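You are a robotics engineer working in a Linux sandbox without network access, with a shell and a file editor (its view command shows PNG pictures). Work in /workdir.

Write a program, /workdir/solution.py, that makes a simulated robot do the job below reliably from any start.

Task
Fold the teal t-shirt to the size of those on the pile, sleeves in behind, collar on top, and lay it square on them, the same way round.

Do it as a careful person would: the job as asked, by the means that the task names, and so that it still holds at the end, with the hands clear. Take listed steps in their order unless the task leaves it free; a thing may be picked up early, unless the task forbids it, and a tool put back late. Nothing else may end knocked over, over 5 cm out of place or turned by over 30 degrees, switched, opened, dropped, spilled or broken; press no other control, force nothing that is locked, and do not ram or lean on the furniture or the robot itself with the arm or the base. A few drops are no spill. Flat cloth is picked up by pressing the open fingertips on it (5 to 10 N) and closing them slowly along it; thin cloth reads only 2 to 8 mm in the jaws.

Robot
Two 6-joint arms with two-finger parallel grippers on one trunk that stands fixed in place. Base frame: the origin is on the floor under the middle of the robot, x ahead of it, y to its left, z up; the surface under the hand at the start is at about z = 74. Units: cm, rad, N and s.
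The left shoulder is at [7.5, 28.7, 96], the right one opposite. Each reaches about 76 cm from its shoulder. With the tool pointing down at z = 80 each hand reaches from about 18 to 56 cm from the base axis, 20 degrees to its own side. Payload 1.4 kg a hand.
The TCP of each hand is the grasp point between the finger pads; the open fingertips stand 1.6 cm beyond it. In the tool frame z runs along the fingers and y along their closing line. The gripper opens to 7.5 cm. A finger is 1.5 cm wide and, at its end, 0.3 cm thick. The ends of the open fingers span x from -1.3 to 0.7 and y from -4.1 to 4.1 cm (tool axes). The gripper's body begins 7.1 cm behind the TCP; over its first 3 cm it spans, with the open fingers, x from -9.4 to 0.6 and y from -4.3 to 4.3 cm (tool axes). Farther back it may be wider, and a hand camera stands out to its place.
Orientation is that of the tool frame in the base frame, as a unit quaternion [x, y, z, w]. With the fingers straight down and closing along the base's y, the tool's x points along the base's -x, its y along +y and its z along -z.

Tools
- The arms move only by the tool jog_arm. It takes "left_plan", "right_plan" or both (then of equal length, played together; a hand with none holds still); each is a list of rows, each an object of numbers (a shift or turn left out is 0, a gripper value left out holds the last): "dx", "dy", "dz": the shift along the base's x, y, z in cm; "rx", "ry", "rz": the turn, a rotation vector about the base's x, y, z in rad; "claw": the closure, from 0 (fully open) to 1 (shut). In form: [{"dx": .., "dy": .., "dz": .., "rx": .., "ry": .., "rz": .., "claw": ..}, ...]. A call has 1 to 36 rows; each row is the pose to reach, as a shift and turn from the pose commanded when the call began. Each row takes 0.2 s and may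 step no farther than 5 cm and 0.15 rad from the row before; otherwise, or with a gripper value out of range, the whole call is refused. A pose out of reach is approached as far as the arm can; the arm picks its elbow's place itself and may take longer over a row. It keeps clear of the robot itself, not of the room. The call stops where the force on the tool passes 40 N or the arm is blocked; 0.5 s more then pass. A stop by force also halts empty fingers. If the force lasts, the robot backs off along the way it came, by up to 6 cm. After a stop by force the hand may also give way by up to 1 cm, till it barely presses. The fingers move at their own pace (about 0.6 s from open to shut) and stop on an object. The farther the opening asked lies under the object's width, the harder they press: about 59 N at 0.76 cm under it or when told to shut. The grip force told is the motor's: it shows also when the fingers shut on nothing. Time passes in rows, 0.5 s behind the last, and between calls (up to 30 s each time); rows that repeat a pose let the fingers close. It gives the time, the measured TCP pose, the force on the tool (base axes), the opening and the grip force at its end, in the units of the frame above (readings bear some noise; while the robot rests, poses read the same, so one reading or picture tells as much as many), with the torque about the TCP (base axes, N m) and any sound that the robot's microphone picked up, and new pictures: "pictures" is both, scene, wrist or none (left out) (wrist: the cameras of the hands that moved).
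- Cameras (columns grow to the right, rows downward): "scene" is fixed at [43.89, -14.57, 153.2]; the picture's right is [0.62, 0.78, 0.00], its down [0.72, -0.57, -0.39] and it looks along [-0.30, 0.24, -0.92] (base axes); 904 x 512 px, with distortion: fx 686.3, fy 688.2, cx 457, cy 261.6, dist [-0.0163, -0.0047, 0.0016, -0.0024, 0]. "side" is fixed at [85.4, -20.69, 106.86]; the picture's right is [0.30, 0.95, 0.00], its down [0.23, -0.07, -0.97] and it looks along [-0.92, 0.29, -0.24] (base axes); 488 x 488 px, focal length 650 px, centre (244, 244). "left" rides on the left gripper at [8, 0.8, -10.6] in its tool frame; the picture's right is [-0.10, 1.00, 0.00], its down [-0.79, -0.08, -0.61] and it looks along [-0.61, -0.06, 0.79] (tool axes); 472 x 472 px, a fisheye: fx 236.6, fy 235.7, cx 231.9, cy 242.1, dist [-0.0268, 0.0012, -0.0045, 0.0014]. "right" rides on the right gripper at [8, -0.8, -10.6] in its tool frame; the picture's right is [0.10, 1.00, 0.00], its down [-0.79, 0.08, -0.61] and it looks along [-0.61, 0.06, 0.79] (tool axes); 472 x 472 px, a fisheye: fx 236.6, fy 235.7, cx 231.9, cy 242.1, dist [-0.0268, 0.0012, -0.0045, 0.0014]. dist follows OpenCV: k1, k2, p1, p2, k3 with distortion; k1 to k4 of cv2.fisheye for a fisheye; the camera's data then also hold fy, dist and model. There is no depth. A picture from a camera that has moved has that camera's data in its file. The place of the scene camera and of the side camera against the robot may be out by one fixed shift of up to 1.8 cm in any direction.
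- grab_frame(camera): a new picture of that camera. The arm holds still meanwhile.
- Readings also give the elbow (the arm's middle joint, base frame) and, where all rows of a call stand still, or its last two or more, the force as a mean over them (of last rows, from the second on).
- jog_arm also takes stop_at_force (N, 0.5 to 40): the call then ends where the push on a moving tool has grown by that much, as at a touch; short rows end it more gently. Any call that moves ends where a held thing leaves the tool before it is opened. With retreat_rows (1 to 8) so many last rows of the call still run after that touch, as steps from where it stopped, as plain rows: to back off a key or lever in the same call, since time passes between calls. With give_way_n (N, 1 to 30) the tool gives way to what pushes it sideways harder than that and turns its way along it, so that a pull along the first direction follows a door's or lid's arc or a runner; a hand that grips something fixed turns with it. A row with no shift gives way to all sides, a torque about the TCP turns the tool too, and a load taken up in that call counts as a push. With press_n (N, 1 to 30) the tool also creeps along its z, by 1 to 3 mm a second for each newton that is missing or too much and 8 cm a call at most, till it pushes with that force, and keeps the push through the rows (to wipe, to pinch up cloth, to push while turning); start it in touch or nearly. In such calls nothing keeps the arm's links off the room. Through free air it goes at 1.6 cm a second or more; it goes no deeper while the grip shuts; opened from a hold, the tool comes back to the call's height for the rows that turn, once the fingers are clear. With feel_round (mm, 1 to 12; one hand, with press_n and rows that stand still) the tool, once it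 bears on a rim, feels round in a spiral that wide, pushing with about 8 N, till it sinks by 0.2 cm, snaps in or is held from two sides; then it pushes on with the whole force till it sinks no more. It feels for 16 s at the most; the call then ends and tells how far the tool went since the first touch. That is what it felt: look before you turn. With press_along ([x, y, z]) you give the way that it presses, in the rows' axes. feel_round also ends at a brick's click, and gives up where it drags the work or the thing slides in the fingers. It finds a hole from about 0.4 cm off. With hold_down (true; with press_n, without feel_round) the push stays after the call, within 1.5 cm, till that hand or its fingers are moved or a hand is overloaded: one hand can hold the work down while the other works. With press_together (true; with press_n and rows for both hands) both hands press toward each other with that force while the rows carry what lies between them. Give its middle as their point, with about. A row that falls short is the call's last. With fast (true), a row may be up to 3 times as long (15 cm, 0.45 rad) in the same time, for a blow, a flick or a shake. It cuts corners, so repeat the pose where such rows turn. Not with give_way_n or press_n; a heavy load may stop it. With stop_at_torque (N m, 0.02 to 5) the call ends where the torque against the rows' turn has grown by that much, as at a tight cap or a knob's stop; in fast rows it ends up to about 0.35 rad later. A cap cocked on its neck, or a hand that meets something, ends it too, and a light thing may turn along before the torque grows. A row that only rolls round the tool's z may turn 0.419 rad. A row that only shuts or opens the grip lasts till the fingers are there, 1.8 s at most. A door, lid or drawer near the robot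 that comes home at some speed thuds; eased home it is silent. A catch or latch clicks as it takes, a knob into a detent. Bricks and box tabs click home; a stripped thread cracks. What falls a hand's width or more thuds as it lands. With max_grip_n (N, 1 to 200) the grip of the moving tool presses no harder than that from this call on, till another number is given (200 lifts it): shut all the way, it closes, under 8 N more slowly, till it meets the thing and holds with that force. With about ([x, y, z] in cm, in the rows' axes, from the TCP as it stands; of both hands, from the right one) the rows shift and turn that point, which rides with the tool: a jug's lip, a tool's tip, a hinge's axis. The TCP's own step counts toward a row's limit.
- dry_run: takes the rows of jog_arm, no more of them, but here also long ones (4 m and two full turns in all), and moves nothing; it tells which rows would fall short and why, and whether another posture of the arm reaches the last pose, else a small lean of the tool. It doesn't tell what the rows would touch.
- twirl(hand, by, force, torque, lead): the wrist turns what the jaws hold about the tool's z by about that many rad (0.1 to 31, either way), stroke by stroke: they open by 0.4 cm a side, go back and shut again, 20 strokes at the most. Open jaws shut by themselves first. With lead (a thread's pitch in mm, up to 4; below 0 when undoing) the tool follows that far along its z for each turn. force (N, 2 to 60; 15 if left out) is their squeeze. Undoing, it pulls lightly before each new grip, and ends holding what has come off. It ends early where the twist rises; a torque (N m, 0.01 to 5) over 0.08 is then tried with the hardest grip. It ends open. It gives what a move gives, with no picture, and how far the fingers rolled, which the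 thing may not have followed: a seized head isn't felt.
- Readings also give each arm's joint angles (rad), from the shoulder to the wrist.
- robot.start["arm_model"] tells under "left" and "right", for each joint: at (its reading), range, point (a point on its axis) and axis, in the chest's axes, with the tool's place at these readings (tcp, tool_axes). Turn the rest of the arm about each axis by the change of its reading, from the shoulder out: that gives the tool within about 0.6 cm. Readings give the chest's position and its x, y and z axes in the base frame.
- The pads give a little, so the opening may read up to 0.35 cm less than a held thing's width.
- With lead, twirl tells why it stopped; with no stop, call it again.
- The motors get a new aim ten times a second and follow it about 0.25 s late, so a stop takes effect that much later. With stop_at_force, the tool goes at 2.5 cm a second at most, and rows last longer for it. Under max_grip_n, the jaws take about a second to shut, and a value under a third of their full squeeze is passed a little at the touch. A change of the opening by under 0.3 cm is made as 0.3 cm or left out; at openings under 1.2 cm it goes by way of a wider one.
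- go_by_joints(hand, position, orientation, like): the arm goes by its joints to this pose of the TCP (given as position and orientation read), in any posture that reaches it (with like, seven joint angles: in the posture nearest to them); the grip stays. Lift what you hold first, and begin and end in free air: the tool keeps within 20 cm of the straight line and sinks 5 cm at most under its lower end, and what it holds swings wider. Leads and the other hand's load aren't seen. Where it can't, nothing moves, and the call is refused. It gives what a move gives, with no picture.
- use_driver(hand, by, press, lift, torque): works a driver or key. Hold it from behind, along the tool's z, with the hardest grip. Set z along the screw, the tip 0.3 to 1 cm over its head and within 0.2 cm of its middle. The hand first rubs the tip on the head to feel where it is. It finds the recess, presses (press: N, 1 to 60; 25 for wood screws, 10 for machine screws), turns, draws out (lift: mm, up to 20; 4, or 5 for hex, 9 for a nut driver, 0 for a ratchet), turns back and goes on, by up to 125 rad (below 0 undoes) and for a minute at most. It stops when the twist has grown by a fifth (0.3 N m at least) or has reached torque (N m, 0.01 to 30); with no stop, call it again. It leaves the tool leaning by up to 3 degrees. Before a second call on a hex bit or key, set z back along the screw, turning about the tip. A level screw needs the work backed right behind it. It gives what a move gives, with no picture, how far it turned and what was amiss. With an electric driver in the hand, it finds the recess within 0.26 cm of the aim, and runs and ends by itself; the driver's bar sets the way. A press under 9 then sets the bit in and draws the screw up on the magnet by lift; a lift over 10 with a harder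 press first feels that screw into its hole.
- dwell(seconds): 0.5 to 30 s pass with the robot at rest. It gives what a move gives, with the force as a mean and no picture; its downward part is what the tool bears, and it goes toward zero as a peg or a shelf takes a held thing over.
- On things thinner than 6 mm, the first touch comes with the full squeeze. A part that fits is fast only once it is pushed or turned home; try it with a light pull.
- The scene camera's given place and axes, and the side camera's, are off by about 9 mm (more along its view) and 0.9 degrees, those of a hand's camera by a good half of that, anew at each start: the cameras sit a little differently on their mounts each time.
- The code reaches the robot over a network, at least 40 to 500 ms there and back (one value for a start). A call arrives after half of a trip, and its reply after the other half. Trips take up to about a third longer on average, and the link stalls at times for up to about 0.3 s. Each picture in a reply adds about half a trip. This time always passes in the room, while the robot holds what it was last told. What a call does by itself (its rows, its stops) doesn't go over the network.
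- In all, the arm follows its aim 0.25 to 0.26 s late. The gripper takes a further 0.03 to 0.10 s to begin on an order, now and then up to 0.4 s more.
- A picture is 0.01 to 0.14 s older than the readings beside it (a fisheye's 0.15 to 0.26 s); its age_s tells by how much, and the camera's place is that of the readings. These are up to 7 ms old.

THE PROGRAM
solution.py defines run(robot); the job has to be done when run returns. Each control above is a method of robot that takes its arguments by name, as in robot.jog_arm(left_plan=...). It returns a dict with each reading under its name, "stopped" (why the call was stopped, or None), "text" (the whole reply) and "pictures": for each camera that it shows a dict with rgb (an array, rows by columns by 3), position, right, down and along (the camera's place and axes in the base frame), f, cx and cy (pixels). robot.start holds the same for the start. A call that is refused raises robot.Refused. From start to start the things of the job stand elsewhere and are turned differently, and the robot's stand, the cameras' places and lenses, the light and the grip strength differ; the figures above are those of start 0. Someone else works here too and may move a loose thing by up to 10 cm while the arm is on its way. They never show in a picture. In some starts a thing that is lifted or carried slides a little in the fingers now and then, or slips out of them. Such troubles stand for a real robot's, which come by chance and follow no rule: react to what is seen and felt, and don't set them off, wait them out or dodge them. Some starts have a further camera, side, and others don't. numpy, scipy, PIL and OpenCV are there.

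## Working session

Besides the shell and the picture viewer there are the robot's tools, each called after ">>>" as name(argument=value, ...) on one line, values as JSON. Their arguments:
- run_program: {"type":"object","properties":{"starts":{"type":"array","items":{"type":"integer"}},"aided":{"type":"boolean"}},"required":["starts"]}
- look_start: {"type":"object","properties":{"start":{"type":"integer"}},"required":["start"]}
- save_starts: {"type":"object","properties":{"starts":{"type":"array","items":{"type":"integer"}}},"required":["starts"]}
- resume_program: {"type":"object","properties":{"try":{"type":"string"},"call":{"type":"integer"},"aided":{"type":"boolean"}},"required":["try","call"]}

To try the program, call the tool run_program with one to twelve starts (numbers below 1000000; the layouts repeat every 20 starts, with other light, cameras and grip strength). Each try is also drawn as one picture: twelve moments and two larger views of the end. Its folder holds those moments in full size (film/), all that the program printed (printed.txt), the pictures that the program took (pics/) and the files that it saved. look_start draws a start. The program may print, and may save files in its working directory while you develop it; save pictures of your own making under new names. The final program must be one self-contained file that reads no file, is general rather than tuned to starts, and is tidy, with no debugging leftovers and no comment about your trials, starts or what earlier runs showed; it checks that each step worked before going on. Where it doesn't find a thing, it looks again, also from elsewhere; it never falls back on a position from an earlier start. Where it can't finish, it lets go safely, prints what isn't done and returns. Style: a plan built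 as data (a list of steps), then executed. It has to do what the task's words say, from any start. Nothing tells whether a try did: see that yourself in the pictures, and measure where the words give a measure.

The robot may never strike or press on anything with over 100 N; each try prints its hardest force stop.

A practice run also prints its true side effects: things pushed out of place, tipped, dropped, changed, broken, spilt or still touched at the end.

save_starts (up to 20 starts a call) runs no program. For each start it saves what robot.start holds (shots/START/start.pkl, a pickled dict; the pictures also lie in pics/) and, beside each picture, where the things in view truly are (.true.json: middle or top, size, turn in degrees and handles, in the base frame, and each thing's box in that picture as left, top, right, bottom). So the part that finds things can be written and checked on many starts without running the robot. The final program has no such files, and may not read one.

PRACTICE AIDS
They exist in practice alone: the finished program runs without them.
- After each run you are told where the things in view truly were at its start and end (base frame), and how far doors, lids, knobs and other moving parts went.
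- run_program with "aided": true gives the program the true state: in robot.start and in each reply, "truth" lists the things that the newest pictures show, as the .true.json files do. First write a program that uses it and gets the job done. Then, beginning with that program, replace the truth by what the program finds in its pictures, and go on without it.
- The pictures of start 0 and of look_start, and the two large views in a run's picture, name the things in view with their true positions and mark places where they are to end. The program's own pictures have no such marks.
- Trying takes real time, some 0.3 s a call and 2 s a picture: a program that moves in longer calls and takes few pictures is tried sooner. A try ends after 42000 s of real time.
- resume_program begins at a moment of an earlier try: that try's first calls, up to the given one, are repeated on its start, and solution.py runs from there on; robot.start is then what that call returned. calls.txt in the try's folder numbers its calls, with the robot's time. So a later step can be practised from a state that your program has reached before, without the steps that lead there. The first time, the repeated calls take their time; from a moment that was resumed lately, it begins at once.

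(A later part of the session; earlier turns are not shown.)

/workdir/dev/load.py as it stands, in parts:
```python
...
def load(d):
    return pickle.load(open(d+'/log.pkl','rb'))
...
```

```bash
cd /workdir; cat src/d_shape.py src/e_job.py
```

```text
# ------------------------------------------------------------------ shapes

class Frame(NamedTuple):
    """Flat coordinates on a garment: s runs along the angle, t to the right of it."""
    origin: np.ndarray
    angle: float

    def axes(self):
        return np.array([toward(self.angle), toward(self.angle - 90)])

    def point(self, s, t):
        return self.origin + np.array([s, t]) @ self.axes()

    def local(self, points):
        return (points - self.origin) @ self.axes().T


class Outline:
    """A patch on the map."""

    def __init__(self, contour, seen):
        self.mask = cv2.drawContours(np.zeros(seen.shape, np.uint8), [contour], 0, 1, -1) > 0
        self.points = MAP_ORIGIN + contour[:, 0] / MAP_SCALE
        self.area = self.mask.sum() / MAP_SCALE ** 2
        self.centre = MAP_XY[self.mask].mean(0)
        cut_off = cv2.dilate(np.uint8(~seen), np.ones((5, 5)), borderValue=1)[contour[:, 0, 1], contour[:, 0, 0]] > 0
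        self.hidden = cut_off.mean()
        self.edge = self.points[~cut_off]

    @classmethod
    def all_of(cls, mask, seen):
        """The patches of the mask, the largest first."""
        mask = cv2.morphologyEx(np.uint8(mask & seen), cv2.MORPH_OPEN, np.ones((3, 3)))
        contours = cv2.findContours(mask, cv2.RETR_EXTERNAL, cv2.CHAIN_APPROX_NONE)[0]
        return [cls(contour, seen) for contour in sorted(contours, key=cv2.contourArea, reverse=True)
                if cv2.contourArea(contour) > 20 * MAP_SCALE ** 2]

    def hull_sides(self):
        """The straight sides of the convex hull, as pairs of ends, anticlockwise."""
        hull = cv2.approxPolyDP(cv2.convexHull(np.float32(self.points)), 0.45, True)[:, 0].astype(float)
        return list(zip(hull, np.roll(hull, -1, 0)))

    def box(self, angle):
        """The rectangle of the outline, turned about by the angle: its middle as a frame, its length and width."""
        best = None
        for trial in angle + np.arange(-44, 45, 1.0):
            local = Frame(self.centre, trial).local(self.points)
            low, high = np.percentile(local, [4, 96], axis=0)
            misfit = np.minimum(np.abs(np.c_[local - low, local - high]).min(1), 1.5).mean()
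            if best is None or misfit < best[0]:
                best = misfit, Frame(Frame(self.centre, trial).point(*(low + high) / 2), trial), *(high - low)
        return best[1:]


def corner(local, s, t):
    """The point that lies farthest in the direction (s, t)."""
    return local[np.argmax(local @ [s, t])]


def fit_line(points, angle):
    """A frame along the line through most of the points, pointing about along the angle."""
    dx, dy, x, y = cv2.fitLine(np.float32(points), cv2.DIST_HUBER, 0.2, 0.01, 0.01)[:, 0]
    return Frame(np.array([x, y], float), angle + (bearing([dx, dy]) - angle + 90) % 180 - 90)


def collar_tips(outline, angle):
    """The collar's two points, at the end of the outline that faces away from the angle."""
    def fitness(side):
        return np.dot(side[1] - side[0], toward(angle - 90)) * np.cos(np.radians(
            min(90, 3 * abs((bearing(side[1] - side[0]) - angle + 270) % 360 - 180))))
    return max(outline.hull_sides(), key=fitness)


def free_depth(colours, seen, shirt):
    """From which x to which x the table is clear in front of the robot."""
    colours = cv2.blur(colours, (3, 3)).astype(float) + 4
    tint, light = np.log(colours[..., 0] / colours[..., 2]), colours[..., 1]
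    near = cv2.dilate(np.uint8(shirt.mask), np.ones((9, 9))) > 0
    ring = (cv2.dilate(np.uint8(shirt.mask), np.ones((33, 33))) > 0) & ~near & seen
    bare = (np.abs(tint - np.median(tint[ring]) - 0.1) < 0.42) & (light > 0.3 * np.median(light[ring]))
    band = seen & (np.abs(MAP_XY[..., 1]) < 17)
    taken = ((~bare & ~near & band).sum(0) > 0.3 * band.sum(0)) | (band.sum(0) < 40)
    xs = MAP_XY[0, :, 0]
    return (xs[taken & (xs < shirt.centre[0])].max(initial=xs[0]),
            xs[taken & (xs > shirt.centre[0])].min(initial=xs[-1]))


def find_shirt(colours, seen):
    patches = Outline.all_of(tealness(colours) > 1, seen)
    return patches[0] if patches and patches[0].area > 150 else None


def find_pile(colours, seen):
    """The yellow patch that is a rectangle and bears a print."""
    for patch in Outline.all_of(yellowness(colours) > 1, seen):
        if 250 < patch.area < 500 and patch.area > 0.85 * np.prod(cv2.minAreaRect(np.float32(patch.points))[1]):
            if print_on(patch, colours) is not None:
                return patch
    return None


def print_on(patch, colours):
    """The middle of the orange print on a yellow patch, or None."""
    redness = (colours[..., 0] + 1.0) / (colours[..., 1] + 1.0)
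    spots = Outline.all_of(patch.mask & (redness > 1.13 * np.median(redness[patch.mask])), patch.mask)
    return spots[0].centre if spots else None


def slip_of(view, outline, spot, height):
    """By how much a hand above the spot is truly off from where it is taken to be, against the outline.

    Also gives the share of the edges near the spot that do not agree with the outline.
    """
    colours, seen = view.from_above(height)
    edge = np.concatenate([patch.edge for patch in Outline.all_of(tealness(colours) > 1, seen)] + [np.zeros((0, 2))])
    edge = edge[np.linalg.norm(edge - spot, axis=1) < 16][::2]
    if len(edge) < 15:
        return np.zeros(3), 1.0
    known, rays = cKDTree(outline.points), (edge - view.place[:2]) / (view.place[2] - height)
    weights = np.exp(-(np.linalg.norm(edge - spot, axis=1) / 12) ** 2)

    def gaps(slip):
        return known.query(edge + slip[:2] + rays * slip[2])[0]

    trials = [np.array([x, y, 0.0]) for x in range(-5, 6) for y in range(-5, 6)]
    guess = min(trials, key=lambda slip: np.minimum(gaps(slip), 1.5) @ weights + 0.2 * np.linalg.norm(slip))
    slip = least_squares(lambda slip: np.r_[weights * gaps(slip), slip * [0.15, 0.15, 0.5]], guess + 0.05,
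                         loss="soft_l1", f_scale=0.25, diff_step=None, x_scale=1.0).x
    return slip, float((gaps(slip) > 1.0) @ weights / weights.sum())

# ------------------------------------------------------------------ the job

UP = np.array([0, 0, 1.0])
PILE_TOP = TABLE + 4.2
PRESS = 7.0                 # N on the fingertips while they pinch
LEFT_PARKED = Goal(np.array([33.0, 36, 93]), pointing(-30, 5), OPEN)
SHIRT_VIEWS = [Goal(np.array([30.0, -3, 101]), pointing(5, 22), OPEN),
               Goal(np.array([36.0, -7, 99]), pointing(22, 22), OPEN),
               Goal(np.array([36.0, -14, 99]), pointing(0, 22), OPEN)]
PILE_VIEWS = [Goal(np.array([34.0, -37, 99]), pointing(0, 15), OPEN),
              Goal(np.array([38.0, -30, 100]), pointing(-10, 22), OPEN),
              Goal(np.array([30.0, -44, 100]), pointing(0, 14), OPEN),
              Goal(np.array([30.0, -22, 100]), pointing(0, 14), OPEN)]


class Moved(Trouble):
    """The thing is no longer where it was seen."""


def arch(start, end, rise, count=8):
    """Goals from one place over to the other, as high as the cloth in the hand allows."""
    return [between(start, end, part).moved(UP * rise * (1 - abs(2 * part - 1) ** V["arch"]))
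            for part in np.arange(1, count + 1) / count]


class Job:
    def __init__(self, robot):
        self.hands = Hands(robot)
        for name in HANDS:
            if name in robot.start["pictures"]:
                self.hands[name].view(robot.start["pictures"][name])
        self.shirt = self.pile = self.size = self.room = self.seen = None

    # -------------------------------------------------------------- looking

    def survey(self, find, height, stations):
        """Look from one station after another till the whole thing is in sight."""
        colours, seen = np.zeros(MAP_XY.shape[:2] + (3,), np.uint8), np.zeros(MAP_XY.shape[:2], bool)
        for station in stations:
            self.hands.move({"left": [LEFT_PARKED], "right": [station]}, step=4.5, wait=1)
            new, sight = self.hands.view("right").from_above(height)
            colours, seen = np.where(seen[..., None], colours, new), seen | sight
            found = find(colours, seen)
            if found and found.hidden < 0.01:
                break
        if not found or found.hidden > 0.1:
            raise Trouble("it is not in sight")
        self.seen = colours, seen
        return found

    def look_at_shirt(self, height):
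        self.shirt = self.survey(find_shirt, height, SHIRT_VIEWS)

    def look_at_pile(self):
        """The pile's frame runs from the middle of its fold toward the collar."""
        outline = self.survey(find_pile, PILE_TOP - 1.2, PILE_VIEWS)
        frame, *size = outline.box(bearing(outline.centre - print_on(outline, self.seen[0])))
        self.size = np.array(size) + [1.2, 0.8]
        self.pile = Frame(frame.point(-size[0] / 2, 0), frame.angle)
        note("pile", pile=self.pile, size=self.size)

    # -------------------------------------------------------------- handling cloth

    def pinch(self, grips, height):
        """Pinch the cloth at these goals, after a look from close by. Gives how far each hand was off."""
        self.hands.move({name: [goal.moved(6 * UP)] for name, goal in grips.items()}, step=4.5, wait=1)
        slips = {}
        for name, goal in grips.items():
            slips[name], doubt = slip_of(self.hands.view(name), self.shirt, goal.tip[:2], height)
            note("slip", name=name, slip=slips[name], doubt=doubt, goal=goal)
            if doubt > 0.4:
                raise Moved("the shirt has moved")
        grips = {name: goal.moved(-slips[name] * [1, 1, 0]) for name, goal in grips.items()}
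        self.hands.move({name: [goal.moved(2.5 * UP), goal.moved(-0.2 * UP, push=PRESS)]
                         for name, goal in grips.items()}, step=2.0)
        for _ in range(4):
            sunk = {name: self.hands[name].goal.tip[2] - self.hands[name].truly(self.hands[name].joints)[0][2]
                    for name in grips}
            note("sunk", sunk=sunk)
            if max(sunk.values()) < 0.2:
                break
            self.hands.move({name: [self.hands[name].goal.moved(-UP * (depth + 0.2) * (depth >= 0.2))]
                             for name, depth in sunk.items()})
        if V["close"] == 0:
            self.hands.move({name: [self.hands[name].goal._replace(opening=0.0)] for name in grips}, wait=1)
        elif V["close"] == 1:
            self.hands.move({name: [self.hands[name].goal._replace(opening=0.0)] for name in grips}, wait=2, max_grip_n=55)
        widths = {name: self.hands[name].opening for name in grips}
        note("held", widths=widths)
        if min(widths.values()) < 0.07:
            raise Trouble("the fingers shut on nothing")
        return {name: self.hands[name].goal._replace(push=0.0) for name in grips}

    def let_go(self, ways):
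        """Open the fingers and brush the held end over, each hand along its way."""
        paths = {}
        for name, way in ways.items():
            goal, way = self.hands[name].goal, at(way, 0)
            paths[name] = [goal.moved(0.5 * way, opening=V["open"]), goal.moved(1.2 * way, opening=V["open"]),
                           goal.moved(2.0 * way + 0.2 * UP, opening=V["open"]),
                           goal.moved(V["brush"] * way + 0.8 * UP, opening=V["open"]),
                           goal.moved(2.5 * way + 9 * UP, opening=V["open"])]
        self.hands.move(paths, step=3.0)

    # -------------------------------------------------------------- the steps

    def find_things(self):
        self.look_at_pile()
        self.look_at_shirt(TABLE + 1)
        self.room = free_depth(*self.seen, self.shirt)
        self.hands.view("left")

    def lay_out(self):
        """Lift the shirt by its near shoulder and hem corner; lay it flat, with the near side folded in."""
        first, second = max(self.shirt.hull_sides(), key=lambda side: np.linalg.norm(side[1] - side[0]))
        on_fold = np.abs(Frame(first, bearing(second - first)).local(self.shirt.points)[:, 1]) < 0.8
        fold = fit_line(self.shirt.points[on_fold], 90)
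        local = fold.local(self.shirt.points)
        hem = fold.point(*corner(local[local[:, 0] > local[:, 0].max() - 8], 1, 1) - [2.3, 0.6])
        shoulder = fold.point(local[:, 0].min() + 1.3, 2.3)
        held = self.pinch({"left": self.hands["left"].upright(at(hem, TABLE + 0.2), fold.angle - 185, 4.5),
                           "right": self.hands["right"].upright(at(shoulder, TABLE + 0.2), fold.angle + 2, 5.0)},
                          TABLE + 1)

        near = float(np.clip(min(26.5, self.room[1] - 35.5), max(23.0, self.room[0] + 2.5), 32))
        pile_side = max(self.pile.point(s, -self.size[1] / 2)[1] for s in (0, self.size[0]))
        right = float(np.clip(pile_side + 7.5, V["y"], -11))
        note("place", near=near, right=right, room=self.room)

        def path(name, y, yaw, points):
            return [held[name].moved(7 * UP)] + [Goal(np.array([near + x, y, TABLE + z]), pointing(yaw, lean, 0), 0.0)
                                                 for x, z, lean in points]
        a, h, land = V["hem"]
        left = path("left", right + 39.5, -90, [(20, 24, 25), (28, 39.5, 50), (28, 39.5, 50), (26, 31, 40), (8, 16.5, 10),
                                                (a, h, 0), ((a + land) / 2 + 0.5, h - 1.5, 0), (land, 1.8, 0)])
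        right = path("right", right, 90, [(20, 23, 25), (28, 38.5, 50), (28, 38.5, 50), (26, 28, 40), (8, 11.5, 10),
                                          (2, 3, 0), (1.3, 2, 0), (1, 1.6, 0)])
        self.hands.move({"left": left[:4], "right": right[:4]}, step=4.5)
        self.hands.move({"left": left[4:], "right": right[4:]})
        self.let_go({"left": toward(0), "right": toward(180)})
        self.look_at_shirt(TABLE + 0.5)

    def body_frame(self):
        """A frame from the middle of the collar toward the hem, and the outline in it."""
        local = Frame(self.shirt.centre, 90).local(self.shirt.points)
        s, t = corner(local[local[:, 0] > local[:, 0].max() - 12], 1, 1)
        side = (local[:, 0] > s - 19) & (local[:, 0] < s - 2) & (local[:, 1] > t - 5)
        angle = fit_line(self.shirt.points[side], 90).angle
        frame = Frame(np.mean(collar_tips(self.shirt, angle), 0), angle)
        return frame, frame.local(self.shirt.points)

    def fold_far_side(self):
        """Fold the far side and its sleeve in."""
        frame, local = self.body_frame()
        hem = corner(local[local[:, 0] > local[:, 0].max() - 12], 1, 1)
        cuff = corner(local[local[:, 0] < 24], -0.2, 1)
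        note("flat", frame=frame, hem=hem, cuff=cuff)
        spots = {"left": hem - [2.0, 0.6], "right": cuff + V["cuff"]}
        held = self.pinch({
            "left": self.hands["left"].upright(at(frame.point(*spots["left"]), TABLE + 0.2), frame.angle - 180, 4.5),
            "right": self.hands["right"].upright(at(frame.point(*spots["right"]), TABLE + 0.2), frame.angle - 18, 4.5)},
            TABLE + 0.5)
        paths = {}
        for name, yaw, edge in (("left", frame.angle - 180, 9.0), ("right", frame.angle, 9.4)):
            s, t = spots[name]
            span = t - V["grab"] - edge
            end = Goal(at(frame.point(s, edge - span + V["loss"]), TABLE + 2.2), pointing(yaw, V["farlean"], frame.angle - 90), 0.0)
            paths[name] = arch(held[name], end, 0.8 * span)
        self.hands.move(paths, step=3.0)
        self.let_go({name: toward(frame.angle + 90) for name in HANDS})
        self.look_at_shirt(TABLE + 0.8)

    def fold_in_half(self):
        box, length, width = self.shirt.box(90)
        frame = Frame(box.point(-length / 2, 0), box.angle)
        local = frame.local(self.shirt.points)
        collar = local[:, 0].min()
        hem = np.median(local[(local[:, 0] > length - 4) & (np.abs(local[:, 1]) < width / 2 - 2), 0])
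        note("strip", frame=frame, length=length, width=width, collar=collar, hem=hem)
        hands, turn = V["half"], frame.angle - 90
        if V["over"] == "hem":
            s, lands, way = hem - V["inset"], collar + 4.5 + V["inset"] + 0.8, frame.angle + 180
        else:
            s, lands, way = collar + 2.4 + V["inset"], hem + 1.0, frame.angle
        grips, ends = {}, {}
        for name, (side, yaw, lean, ending) in hands.items():
            t = side * (width / 2 - V["side"])
            grips[name] = self.hands[name].upright(at(frame.point(s, t), TABLE + 0.4), yaw + turn, 4.5, lean)
            ends[name] = Goal(at(frame.point(lands, t), TABLE + 3.5), pointing(ending[0] + turn, ending[1], ending[2] + turn), 0.0)
        held = self.pinch(grips, TABLE + 0.8)
        paths = {name: arch(held[name], ends[name], V["rise"] * abs(s - lands) / 2, 10) for name in HANDS}
        self.hands.move({name: path[:5] for name, path in paths.items()})
        self.hands.move({name: path[5:] for name, path in paths.items()})
        self.let_go({name: toward(way) for name in HANDS})
        self.look_at_shirt(TABLE + 1.8)

    def lay_on_pile(self):
        self.look_at_pile()
        way = -90 if V["over"] == "hem" else 90
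        box, length, width = self.shirt.box(way)
        note("packet", box=box, length=length, width=width)
        held = self.pinch({"right": self.hands["right"].upright(
            at(box.point(-length / 2 + V["deep"], 0), TABLE + 0.6), box.angle - way, V["wide"])}, TABLE + 1.8)["right"]
        yaw = box.angle - way

        def over(frame, s, z, yaw, lean):
            place = frame.point(s, 0)
            return Goal(at(place, z), pointing(yaw, lean, bearing(place - self.hands["right"].points[0][:2])), 0.0)
        peel = [over(box, -length / 2 + 4, TABLE + 8, yaw, 5), over(box, 0, TABLE + 17, yaw, 15),
                over(box, length / 2 - 3, TABLE + 27, yaw, 25), over(box, length / 2 - 3, TABLE + 31, yaw, 30)]
        self.hands.move({"right": peel}, step=3.0, wait=1)
        yaw, far = self.pile.angle - 90, self.size[0]
        out = V["beyond"]
        self.hands.move({"right": [over(self.pile, far + out, PILE_TOP + length + 3.5, yaw, 35)]}, step=3.0, wait=2)
        self.hands.move({"right": [over(self.pile, far + out - 1, PILE_TOP + length - 2, yaw, 30),
                                   over(self.pile, far / 2 + out - 2, PILE_TOP + length / 2, yaw, 15)]}, step=2.5)
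        self.hands.move({"right": [over(self.pile, 5, PILE_TOP + 4.5, yaw, 5),
                                   over(self.pile, V["stop"], PILE_TOP + 2.0, yaw, 0)]}, step=2.5)
        self.let_go({"right": toward(self.pile.angle + 180)})
        self.shirt = self.survey(find_shirt, PILE_TOP + 1.2, PILE_VIEWS)


PLAN = [Job.find_things, Job.lay_out, Job.fold_far_side, Job.fold_in_half, Job.lay_on_pile]


def run(robot):
    job = Job(robot)
    for step in PLAN:
        step(job)
```

```bash
cd /workdir; cat dev/e5.py dev/variants.py dev/harness.py dev/build.sh dev/load.py dev/maps.py dev/lg.sh dev/tile.py dev/fake.py
```

```text
import os,pickle
def run(robot):
    H=Hands(robot); k=int(os.getcwd().split('start')[-1]); out=[]
    H.move({'left':[Goal(np.array([42.,28,88]),pointing(-40,15),4)],'right':[Goal(np.array([30.,-5,88]),pointing(70,25),4)]},step=4.5)
    xf=(23,27)[k%2]
    Ls=[(y,l,h) for y in ((-90,-60),(-30,0))[k//2] for l,h in ((0,y),(20,y),(30,y),(40,y),(30,-50),(35,-85),(45,-70))]
    Rs=[(y,l,h) for y in (60,75,90,105) for l,h in ((25,y),(35,y),(45,y),(30,45),(40,60))]
    parts=np.linspace(0,1,10); ys=23-37*parts; zs=74.3+3*parts+13*(1-np.abs(2*parts-1)**1.5)
    for a in Ls:
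        for b in Rs:
            plans={}
            for h,o,x in (('left',a,xf+16.5),('right',b,xf+2.5)):
                R=pointing(*o); p0,R0=H[h].aim
                plans[h+'_plan']=[dict(zip(('dx','dy','dz','rx','ry','rz'),map(float,(*(np.array([x,y,z])-TIP*R[:,2]-p0),*turn_vector(R@R0.T))))) for y,z in zip(ys,zs)]
            try: t=robot.dry_run(**plans)['text']
            except robot.Refused as e: t='REFUSED'+str(e)
            out.append((xf,a,b,t))
    pickle.dump(out,open('dry.pkl','wb'))
BB1 = {"left": (1, -30, 20, (-30, 25, -45)), "right": (-1, 50, 24, (50, 30, 70))}
BB2 = {"left": (1, -80, 20, (-80, 25, -60)), "right": (-1, 75, 24, (80, 25, 80))}
BB3 = {"left": (1, -25, 20, (-15, 25, -45)), "right": (-1, 40, 24, (10, 30, 80))}
BA1 = {"left": (-1, -60, 24, (-60, 25, -70)), "right": (1, 55, 32, (30, 25, 55))}
AB1 = {"left": (1, -55, 24, (-30, 25, -45)), "right": (-1, 60, 24, (60, 30, 70))}
AA1 = {"left": (-1, -60, 24, (-60, 30, -70)), "right": (1, 30, 20, (40, 42, 60))}
V = dict(arch=1.5, close=0, open=3.5, brush=3.5, y=-17.5, hem=(-1, 7.5, 6.5), cuff=(1.0, -1.0), grab=1.5, loss=1.3, farlean=0,
         half=BB1, over="hem", inset=1.5, side=1.2, rise=0.75, deep=1.0, wide=6.0, beyond=3, stop=1.5, film=('lay_on_pile', 'fold_in_half'))
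VARIANTS = [dict(), dict(close=1, half=BB2), dict(half=BB3, farlean=25), dict(close=1, half=BA1, y=-20, hem=(1, 9, 7)),
            dict(half=AB1, over="collar", hem=(-2, 6, 6)), dict(close=1, half=AA1, over="collar", y=-20, farlean=25),
            dict(deep=2.0, wide=7.5, brush=2.5), dict(close=1, half=BB2, deep=0.3, wide=5, cuff=(2.5, -1.8)),
            dict(half=BB3, rise=0.55, hem=(1, 9, 7)), dict(close=1, rise=0.9, farlean=25, beyond=0),
            dict(half=BB2, deep=3.0, wide=5, brush=5), dict(close=1, half=BB3, open=5, beyond=6)]

# ---- development harness
import os, pickle, time, traceback, sys
LOG = []
def _short(v):
    if isinstance(v, np.ndarray): return np.round(v, 2).tolist()
    if isinstance(v, (float, np.floating)): return round(float(v), 2)
    if isinstance(v, Goal): return _short(v.tip)
    if isinstance(v, dict): return {k: _short(x) for k, x in v.items()}
    if isinstance(v, (tuple, list)): return [_short(x) for x in v]
    return v
def _plain(v):
    if isinstance(v, dict): return {k: _plain(x) for k, x in v.items()}
    if isinstance(v, (tuple, list)): return [_plain(x) for x in v]
    return v
def _stack():
    f, names = sys._getframe(), []
    while f:
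        if f.f_code.co_filename == _stack.__code__.co_filename and f.f_code.co_name[0] not in '_<' and f.f_code.co_name not in ('run', 'note', 'call'): names.append(f.f_code.co_name)
        f = f.f_back
    return '/'.join(names[::-1])
def note(tag, **data):
    LOG.append(dict(kind='note', tag=tag, where=_stack(), **_plain(data)))
    open('log.txt', 'a').write(f"  # {tag} {_short(data)}\n")
class Recorder:
    def __init__(s, robot): s.r, s.start, s.Refused, s.t0, s.n, s.truth = robot, robot.start, robot.Refused, time.time(), 0, None
    def __getattr__(s, name):
        def call(**kw):
            where = _stack()
            if name == 'jog_arm' and any(w in where for w in V.get('film', ())) and 'survey' not in where and 'pinch' not in where: kw = dict(kw, pictures='scene')
            rep = getattr(s.r, name)(**kw); s.n += 1; s.truth = rep.get('truth', s.truth)
            LOG.append(dict(kind=name, n=s.n, where=where, args=kw, reply=rep))
            o = f"{s.n} {name} {where} t={rep.get('time_s')} real={time.time()-s.t0:.0f} stop={rep.get('stopped')}"
            if name == 'jog_arm':
                for h in HANDS:
                    if h + '_plan' in kw: o += f" | {h[0]} n={len(kw[h+'_plan'])} p={rep[h+'_position']} F={rep[h+'_wrist_force']} w={rep[h+'_grip_width']} g={rep[h+'_grasp_force']}"
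            open('log.txt', 'a').write(o + '\n')
            return rep
        return call
_move, _view, _run = Hands.move, Arm.view, run
def _move2(self, paths, *a, **k):
    _move(self, paths, *a, **k)
    note('miss', **{h: self[h].truly(self[h].joints)[0] - self[h].goal.tip for h in paths})
def _view2(self, picture):
    v = _view(self, picture)
    LOG.append(dict(kind='view', where=_stack(), name=self.name, errors=self.errors.copy(), data={k: x for k, x in v.__dict__.items() if k not in ('edges', 'lengths')}))
    return v
Hands.move, Arm.view = _move2, _view2
def run(robot):
    number = int(os.getcwd().split('start')[-1].split('_')[0])
    V.update(VARIANTS[(number // 20) % len(VARIANTS)])
    note('variant', **V)
    try:
        _run(Recorder(robot))
    except Exception:
        print(traceback.format_exc().splitlines()[-1][-150:]); open('log.txt', 'a').write(traceback.format_exc())
    finally:
        pickle.dump(LOG, open('log.pkl', 'wb'))
cd /workdir; cat src/[a-e]_*.py dev/variants.py dev/harness.py > solution.py; python -c "import solution"
import sys,pickle,glob,time,os,json
sys.path.insert(0,'dev')
exec(''.join(open(f).read() for f in sorted(glob.glob('src/[a-e]_*.py'))))
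np.set_printoptions(precision=1,suppress=True,linewidth=200)
def ortho(v,z,B):
    import geo
    cam=dict(rgb=v.rgb,position=v.place,right=v.axes[0],down=v.axes[1],along=v.axes[2],f=v.focal[0],fy=v.focal[1],cx=v.centre[0],cy=v.centre[1],dist=v.dist,model='fisheye')
    im=geo.ortho(cam,*B,z=z); im=np.clip((im/255.)**0.8*255*1.1,0,255).astype(np.uint8)
    return geo.grid(im,*B,step=10)
def dot(im,B,p,c=(0,255,255),r=3): cv2.circle(im,(int((B[3]-p[1])*B[4]),int((B[1]-p[0])*B[4])),r,c,-1)
def line(im,B,P,c=(255,0,0),closed=True): cv2.polylines(im,[np.int32([[(B[3]-p[1])*B[4],(B[1]-p[0])*B[4]] for p in P])],closed,c,1)
def sheet(ims,cols,out):
    ims=list(ims)
    while len(ims)%cols: ims.append(np.zeros_like(ims[0]))
    cv2.imwrite(out,np.vstack([np.hstack(ims[i:i+cols]) for i in range(0,len(ims),cols)]),[1,87])
def thing(truth,name='teal'):
    return next((t for t in truth or [] if name in t['name']),None)
import solution as _S
def load(d):
    return pickle.load(open(d+'/log.pkl','rb'))
def mkview(e):
    v=View.__new__(View); v.__dict__.update(e['data']); return v
exec(open('dev/load.py').read())
# maps.py out run where cols [B,z] : last survey view of that step for each start
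out,run,where,cols=sys.argv[1],sys.argv[2],sys.argv[3],int(sys.argv[4]); ims=[]
a=list(map(float,(sys.argv[5] if len(sys.argv)>5 else '20,64,-26,29,7,74.6').split(','))); B=a[:5]
for d in sorted(glob.glob(f'runs/{run}_*'),key=lambda d:int(d.split('start')[-1])):
    if not os.path.exists(d+'/log.pkl'): continue
    L=load(d); I=[i for i,e in enumerate(L) if e['kind']=='view' and where in e['where'] and 'survey' in e['where'] and 'look_at_pile' not in e['where']]
    if not I: continue
    e=L[I[0]]; im=ortho(mkview(e),a[5],B); t=thing(L[I[0]-1]['reply'].get('truth'))
    if t:
        for p in t['own_corners']+[t['neck']]: dot(im,B,p,r=2)
    cv2.putText(im,d.split('start')[-1],(30,18),0,0.6,(255,0,0),2); ims.append(im)
sheet(ims,cols,out)
# lg.sh run_start tailcount
grep -v '^ *File\|^    \|^Trace\|variant' /workdir/runs/$1/log.txt | sed 's/real=[0-9]* //; s/stop=None//; s#/move/jog##; s/jog_arm //; s/grab_frame/GF/' | tail -$2 | cut -c1-${3:-260}
import sys, cv2, numpy as np
# tile.py out cols height files...
out,cols,H=sys.argv[1],int(sys.argv[2]),int(sys.argv[3]); ims=[]
for f in sys.argv[4:]:
    im=cv2.imread(f); im=cv2.resize(im,(int(im.shape[1]*H/im.shape[0]),H),interpolation=cv2.INTER_AREA if H<im.shape[0] else cv2.INTER_CUBIC)
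    cv2.putText(im,f.split('/')[-1][:-4],(3,14),0,0.5,(0,255,255),1); ims.append(im)
rows=[np.hstack(ims[i:i+cols]) for i in range(0,len(ims),cols)]
W=max(r.shape[1] for r in rows)
cv2.imwrite(out,np.vstack([np.pad(r,((0,0),(0,W-r.shape[1]),(0,0))) for r in rows]),[1,88])
# kinematic stand-in: canned flat shapes, no physics; only to catch coding errors
import sys,pickle,os,copy; sys.path.insert(0,'/workdir'); import numpy as np, cv2
import solution as S
from scipy.spatial.transform import Rotation
num=int(sys.argv[1]); start=pickle.load(open(f'/workdir/shots/4/start.pkl','rb'))
d=f'/tmp/fake_start{num}'; os.makedirs(d,exist_ok=True); os.chdir(d); open('log.txt','w')
def poly(P): return np.int32([[(x+20)*4,(y+100)*4] for x,y in P])
F=S.Frame(np.array([36.,-18]),90); PF=S.Frame(np.array([27.,-40]),10)
def fr(P,F=F): return [F.point(*p) for p in P]
STATES=[[(33.5,19),(42,18),(47,16.5),(44.5,5),(49,2),(51,7),(56.5,7),(52,-5),(44,-15),(36,-22),(32,-22),(30.5,-19)],
 fr([(-1.5,-5.2),(0,0),(-1.5,5.2),(2.1,13.4),(8,26),(15.5,21.5),(16,16.7),(41.1,16.5),(41.1,-9),(0.7,-9.3)]),
 fr([(-1.5,-5.2),(0,0),(-1.5,5.2),(0.7,9.4),(41.1,9),(41.1,-9),(0.7,-9.3)]),
 fr([(-1.5,-5.2),(0,0),(-1.5,5.2),(0.7,9.4),(21.5,9),(21.5,-9),(0.7,-9.3)]),
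 fr([(0,-9),(0,9),(21,9),(23,5),(22,0),(23,-5),(21,-9)],PF)]
class Fake:
    class Refused(Exception): pass
    def __init__(s):
        s.start=copy.deepcopy(start); s.arms={h:S.Arm(h,start) for h in S.HANDS}; s.t=0; s.state=0
        s.cmd={h:(a.tcp,a.tool) for h,a in s.arms.items()}
        s.cam={h:start['pictures'][h] for h in S.HANDS}
        s.rel={h:((np.array(c['position'])-s.cmd[h][0])@s.cmd[h][1],np.array([c[n] for n in('right','down','along')])@s.cmd[h][1]) for h,c in s.cam.items()}
        s.start['pictures']={h:s.pic(h) for h in S.HANDS}
    def pic(s,h):
        a=s.arms[h]; c=dict(s.cam[h]); c['position']=a.tcp+a.tool@s.rel[h][0]; c['right'],c['down'],c['along']=s.rel[h][1]@a.tool.T
        m=np.zeros((800,600,3),np.uint8); m[:]=(120,70,30); m[160:640,160:480]=(200,180,150)
        cv2.fillPoly(m,[poly(fr([(0,-9),(0,9),(21.5,9),(21.5,-9)],PF))],(230,175,30)); cv2.circle(m,tuple(map(int,poly([PF.point(8,0)])[0])),15,(240,130,70),-1)
        cv2.fillPoly(m,[poly(STATES[min(s.state,4)])],(40,140,125))
        v=S.View.__new__(S.View); v.focal=np.array([c['f'],c['fy']]); v.centre=np.array([c['cx'],c['cy']]); v.dist=np.array(c['dist']); v.axes=np.array([c['right'],c['down'],c['along']])
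        r=v.rays(np.stack(np.meshgrid(np.arange(472.),np.arange(472.)),-1)); k=(75-c['position'][2])/np.minimum(r[...,2],-1e-3)
        c['rgb']=cv2.remap(m,np.float32((c['position'][0]+k*r[...,0]+20)*4),np.float32((c['position'][1]+k*r[...,1]+100)*4),1); return c
    def reply(s):
        r=dict(time_s=round(s.t,1),stopped=None,text='',pictures={})
        for h,a in s.arms.items():
            r.update({h+'_position':a.tcp.round(2).tolist(),h+'_orientation':Rotation.from_matrix(a.tool).as_quat(),h+'_grip_width':a.opening,h+'_joint angles':np.insert(a.joints,2,0),h+'_wrist_force':[0,0,0],h+'_grasp_force':0})
        return r
    def grab_frame(s,camera): s.t+=0.3; r=s.reply(); r['pictures']={camera:s.pic(camera)} if camera in S.HANDS else {}; return r
    def dry_run(s,**kw): return dict(text='')
    def jog_arm(s,**kw):
        opened=False
        for h,a in s.arms.items():
            if h+'_plan' not in kw: continue
            assert 1<=len(kw[h+'_plan'])<=36
            p0,R0=s.cmd[h]; lp,lR=p0,R0
            for row in kw[h+'_plan']:
                p=p0+[row['dx'],row['dy'],row['dz']]; R=S.turn_matrix([row['rx'],row['ry'],row['rz']])@R0
                assert np.linalg.norm(p-lp)<=5 and np.linalg.norm(S.turn_vector(R@lR.T))<=0.15; lp,lR=p,R
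                q,miss,_=a.solve(S.Goal(p+S.TIP*R[:,2],R,0),a.joints)
                if miss>1.5: print('unreachable',h,p,miss)
                e=q-a.joints; a.joints=np.where(e>a.LAG_UP,q-a.LAG_UP,np.where(e<-a.LAG_DOWN,q+a.LAG_DOWN,a.joints))
                tip,tool=a.truly(a.joints)[:2]
                if tip[2]<74.2: a.joints=a.solve(S.Goal(S.at(tip,74.2),tool,0),a.joints)[0]
                w=max(0.3,7.5*(1-row['claw'])); opened|=a.opening<0.5 and w>0.5; a.opening=w
            s.cmd[h]=(p,R); a.tcp,a.tool=a.forward(a.joints)[:2]; n=len(kw[h+'_plan'])
        s.state+=opened; s.t+=0.2*n+0.8
        return s.reply()
S.View.mount=lambda s:None
S.run(Fake()); print(open('log.txt').read()[-int(sys.argv[2]):])
```

```bash
cd /workdir; python3 -c "
import pickle,re
for k in range(4):
    L=pickle.load(open(f'runs/008_start{k}/dry.pkl','rb'))
    print(k,len(L))
    for x in L[:3]: print(x)
"
```

```text
0 280
(23, (-90, 0, -90), (60, 25, 60), 'left hand would fall short: row 8, 9, 10 (row 8: joint 4 at its end (1 is at the shoulder); short by 1.3 cm and 0.0 rad; no clear posture reaches the last pose from here)')
(23, (-90, 0, -90), (60, 35, 60), 'left hand would fall short: row 8, 9, 10 (row 8: joint 4 at its end (1 is at the shoulder); short by 1.3 cm and 0.0 rad; no clear posture reaches the last pose from here)')
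(23, (-90, 0, -90), (60, 45, 60), 'left hand would fall short: row 8, 9, 10 (row 8: joint 4 at its end (1 is at the shoulder); short by 1.3 cm and 0.0 rad; no clear posture reaches the last pose from here)')
1 280
(27, (-90, 0, -90), (60, 25, 60), 'left hand would fall short: row 5, 6, 7, 8, 9, 10 (row 5: the arm would meet the other arm; short by 0.9 cm and 0.0 rad; no clear posture reaches the last pose from here)')
(27, (-90, 0, -90), (60, 35, 60), 'left hand would fall short: row 7, 8, 9, 10 (row 7: joint 4 at its end (1 is at the shoulder); short by 2.9 cm and 0.0 rad; no clear posture reaches the last pose from here)')
(27, (-90, 0, -90), (60, 45, 60), 'left hand would fall short: row 7, 8, 9, 10 (row 7: joint 4 at its end (1 is at the shoulder); short by 2.9 cm and 0.0 rad; no clear posture reaches the last pose from here)')
2 280
(23, (-30, 0, -30), (60, 25, 60), 'left hand would fall short: row 8, 9, 10 (row 8: joint 4 at its end (1 is at the shoulder); short by 3.8 cm and 0.0 rad; no clear posture reaches the last pose from here)')
(23, (-30, 0, -30), (60, 35, 60), 'left hand would fall short: row 8, 9, 10 (row 8: joint 4 at its end (1 is at the shoulder); short by 3.8 cm and 0.0 rad; no clear posture reaches the last pose from here)')
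(23, (-30, 0, -30), (60, 45, 60), 'left hand would fall short: row 8, 9, 10 (row 8: joint 4 at its end (1 is at the shoulder); short by 3.8 cm and 0.0 rad; no clear posture reaches the last pose from here)')
3 280
(27, (-30, 0, -30), (60, 25, 60), 'left hand would fall short: row 5, 6, 7, 8, 9, 10 (row 5: the arm would meet the other arm; short by 0.5 cm and 0.0 rad; no clear posture reaches the last pose from here)')
(27, (-30, 0, -30), (60, 35, 60), 'left hand would fall short: row 6, 7, 8, 9, 10 (row 6: joint 4 at its end (1 is at the shoulder); short by 1.6 cm and 0.0 rad; no clear posture reaches the last pose from here)')
(27, (-30, 0, -30), (60, 45, 60), 'left hand would fall short: row 6, 7, 8, 9, 10 (row 6: joint 4 at its end (1 is at the shoulder); short by 1.6 cm and 0.0 rad; no clear posture reaches the last pose from here)')
```

```bash
cd /workdir; cat > dev/w1.py <<'E'
import pickle,re
def code(t):
    if 'short' not in t: return 'ok'
    out=''
    for m in re.finditer(r'(left|right) hand would fall short: row ([\d, ]+) \(row \d+: ([^;]*);',t):
        why=m.group(3); c='A' if 'other arm' in why else 'B' if 'body' in why else 'J'+why[6] if 'joint' in why else '?'
        rows=m.group(2).replace(' ','').split(',')
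        out+=m.group(1)[0]+c+':'+rows[0]
    return out
for xf in (0,1):
    L=pickle.load(open(f'runs/008_start{xf}/dry.pkl','rb'))+pickle.load(open(f'runs/008_start{xf+2}/dry.pkl','rb'))
    Rs=list(dict.fromkeys(x[2] for x in L)); 
    print('xf',L[0][0]); print(' '*16+' '.join(f'{b[0]}/{b[1]}/{b[2]}'.ljust(9) for b in Rs if b[0] in (75,90)))
    for a in dict.fromkeys(x[1] for x in L):
        print(str(a).ljust(16)+' '.join(code(x[3])[:9].ljust(9) for x in L if x[1]==a and x[2][0] in (75,90)))
E
python3 dev/w1.py
```

```text
xf 23
                75/25/75  75/35/75  75/45/75  75/30/45  75/40/60  90/25/90  90/35/90  90/45/90  90/30/45  90/40/60 
(-90, 0, -90)   lJ4:8     lJ4:8     lJ4:8     lJ4:8     lJ4:8     lA:7      lJ4:8     lJ4:8     lJ4:8     lJ4:8    
(-90, 20, -90)  ok        ok        ok        ok        ok        ok        ok        ok        ok        ok       
(-90, 30, -90)  ok        ok        ok        ok        ok        ok        ok        ok        ok        ok       
(-90, 40, -90)  ok        ok        ok        ok        ok        ok        ok        ok        ok        ok       
(-90, 30, -50)  lA:1rA:1  lA:1      ok        ok        ok        lA:1rA:1  lA:1rA:1  ok        ok        ok       
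(-90, 35, -85)  ok        ok        ok        ok        ok        ok        ok        ok        ok        ok       
(-90, 45, -70)  ok        ok        ok        ok        ok        ok        ok        ok        ok        ok       
(-60, 0, -60)   lJ4:8     lJ4:8     lJ4:8     lJ4:8     lJ4:8     lJ4:8     lJ4:8     lJ4:8     lJ4:8     lJ4:8    
(-60, 20, -60)  ok        ok        ok        ok        ok        lA:8      ok        ok        ok        ok       
(-60, 30, -60)  lA:3      ok        ok        ok        ok        lA:1rA:2  ok        ok        ok        ok       
(-60, 40, -60)  lA:1      ok        ok        ok        ok        lA:2rA:1  ok        ok        ok        ok       
(-60, 30, -50)  lA:1rA:2  ok        ok        ok        ok        lA:1rA:1  lA:2      ok        ok        ok       
(-60, 35, -85)  ok        ok        ok        ok        ok        ok        ok        ok        ok        ok       
(-60, 45, -70)  ok        ok        ok        ok        ok        ok        ok        ok        ok        ok       
(-30, 0, -30)   lJ4:8     lJ4:8     lJ4:8     lJ4:8     lJ4:8     lJ4:8     lJ4:8     lJ4:8     lJ4:8     lJ4:8    
(-30, 20, -30)  lA:9      ok        ok        ok        ok        lA:5rA:1  ok        ok        ok        ok       
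(-30, 30, -30)  lA:1rA:1  lA:1      ok        ok        ok        lA:1rA:1  lA:1rA:1  ok        ok        ok       
(-30, 40, -30)  lA:1rA:1  rA:1      ok        lA:1rA:2  ok        lA:1rA:1  lA:1rA:1  ok        lA:1rA:2  ok       
(-30, 30, -50)  ok        ok        ok        ok        ok        lA:1      ok        ok        ok        ok       
(-30, 35, -85)  ok        ok        ok        ok        ok        ok        ok        ok        ok        ok       
(-30, 45, -70)  ok        ok        ok        ok        ok        ok        ok        ok        ok        ok       
(0, 0, 0)       lJ4:8     lJ4:8     lJ4:8     lJ4:8     lJ4:8     lJ4:8     lJ4:8     lJ4:8     lJ4:8     lJ4:8    
(0, 20, 0)      ok        ok        ok        ok        ok        lA:1rA:1  ok        ok        ok        ok       
(0, 30, 0)      rA:1      lA:1rA:1  ok        ok        ok        rA:1      lA:1rA:1  lA:1      ok        ok       
(0, 40, 0)      lA:1rA:1  lA:1rA:1  lA:1rA:1  lA:1rA:1  lA:1      lA:1rA:1  lA:1rA:1  lA:1rA:1  lA:1rA:1  lA:1     
(0, 30, -50)    ok        ok        ok        ok        ok        ok        ok        ok        ok        ok       
(0, 35, -85)    ok        ok        ok        ok        ok        ok        ok        ok        ok        ok       
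(0, 45, -70)    ok        ok        ok        ok        ok        ok        ok        ok        ok        ok       
xf 27
                75/25/75  75/35/75  75/45/75  75/30/45  75/40/60  90/25/90  90/35/90  90/45/90  90/30/45  90/40/60 
(-90, 0, -90)   lA:6rA:5  lJ4:7     lJ4:7     lA:6      lJ4:7     lA:6rA:5  lJ4:7     lJ4:7     lA:6      lJ4:7    
(-90, 20, -90)  l?:10     l?:10     l?:10     l?:10     l?:10     l?:10     l?:10     l?:10     l?:10     l?:10    
(-90, 30, -90)  ok        ok        ok        ok        ok        ok        ok        ok        ok        ok       
(-90, 40, -90)  ok        ok        ok        ok        ok        ok        ok        ok        ok        ok       
(-90, 30, -50)  lA:1rA:1  lA:1rA:1  ok        lA:5rA:4  ok        lA:1rA:1  lA:1rA:1  ok        ok        ok       
(-90, 35, -85)  ok        ok        ok        ok        ok        ok        ok        ok        ok        ok       
(-90, 45, -70)  ok        ok        ok        ok        ok        ok        ok        ok        ok        ok       
(-60, 0, -60)   lA:6      lJ4:6     lJ4:6     lA:5rA:5  lJ4:6     lJ4:6     lJ4:6     lJ4:6     lA:5      lJ4:6    
(-60, 20, -60)  ok        ok        ok        ok        ok        lA:7      ok        ok        ok        ok       
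(-60, 30, -60)  lA:2      ok        ok        ok        ok        lA:1rA:2  ok        ok        ok        ok       
(-60, 40, -60)  lA:1      ok        ok        ok        ok        lA:2rA:1  ok        ok        ok        ok       
(-60, 30, -50)  lA:1rA:1  ok        ok        ok        ok        lA:1rA:1  lA:2      ok        ok        ok       
(-60, 35, -85)  ok        ok        ok        ok        ok        ok        ok        ok        ok        ok       
(-60, 45, -70)  ok        ok        ok        ok        ok        ok        ok        ok        ok        ok       
(-30, 0, -30)   lJ4:6     lJ4:6     lJ4:6     lA:5      lJ4:6     lJ4:6     lJ4:6     lJ4:6     lA:5      lJ4:6    
(-30, 20, -30)  lA:8      l?:10     l?:10     l?:10     l?:10     lA:1rA:1  l?:10     l?:10     l?:10     l?:10    
(-30, 30, -30)  lA:1rA:1  lA:1      ok        ok        ok        lA:1rA:1  lA:1rA:1  ok        ok        ok       
(-30, 40, -30)  lA:1rA:1  rA:1      ok        lA:1rA:1  ok        lA:1rA:1  lA:1rA:1  ok        lA:1rA:2  ok       
(-30, 30, -50)  ok        ok        ok        ok        ok        lA:1      ok        ok        ok        ok       
(-30, 35, -85)  ok        ok        ok        ok        ok        ok        ok        ok        ok        ok       
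(-30, 45, -70)  ok        ok        ok        ok        ok        ok        ok        ok        ok        ok       
(0, 0, 0)       lJ4:7     lJ4:7     lJ4:7     lA:6      lJ4:7     lJ4:7     lJ4:7     lJ4:7     lJ4:7     lJ4:7    
(0, 20, 0)      lA:6rA:3  l?:10     l?:10     l?:10     l?:10     lA:1rA:2  l?:10     l?:10     l?:10     l?:10    
(0, 30, 0)      rA:1      lA:1rA:1  ok        ok        ok        rA:1      lA:1rA:1  lA:1      ok        ok       
(0, 40, 0)      lA:1rA:1  lA:1rA:1  lA:1rA:1  lA:1rA:1  lA:1rA:1  lA:1rA:1  lA:1rA:1  lA:1rA:1  rA:1      lA:1rA:1 
(0, 30, -50)    ok        ok        ok        ok        ok        ok        ok        ok        ok        ok       
(0, 35, -85)    ok        ok        ok        ok        ok        ok        ok        ok        ok        ok       
(0, 45, -70)    ok        ok        ok        ok        ok        ok        ok        ok        ok        ok       
```

```bash
cd /workdir; python3 dev/maps.py view/a.jpg 007 lay_out 4 20,64,-26,29,6,74.6; python3 dev/maps.py view/b.jpg 007 fold_far 4 20,54,-26,29,7,74.8; ls runs/007_start260 runs/007_start260/film | head -40
```

```text
runs/007_start260:
calls.txt
film
film.png
log.pkl
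log.txt
pics
printed.txt
solution.py

runs/007_start260/film:
00_0s.png
01_6s.png
02_11s.png
03_18s.png
04_25s.png
05_32s.png
06_40s.png
07_46s.png
08_52s.png
09_57s.png
10_59s.png
11_59s.png
```

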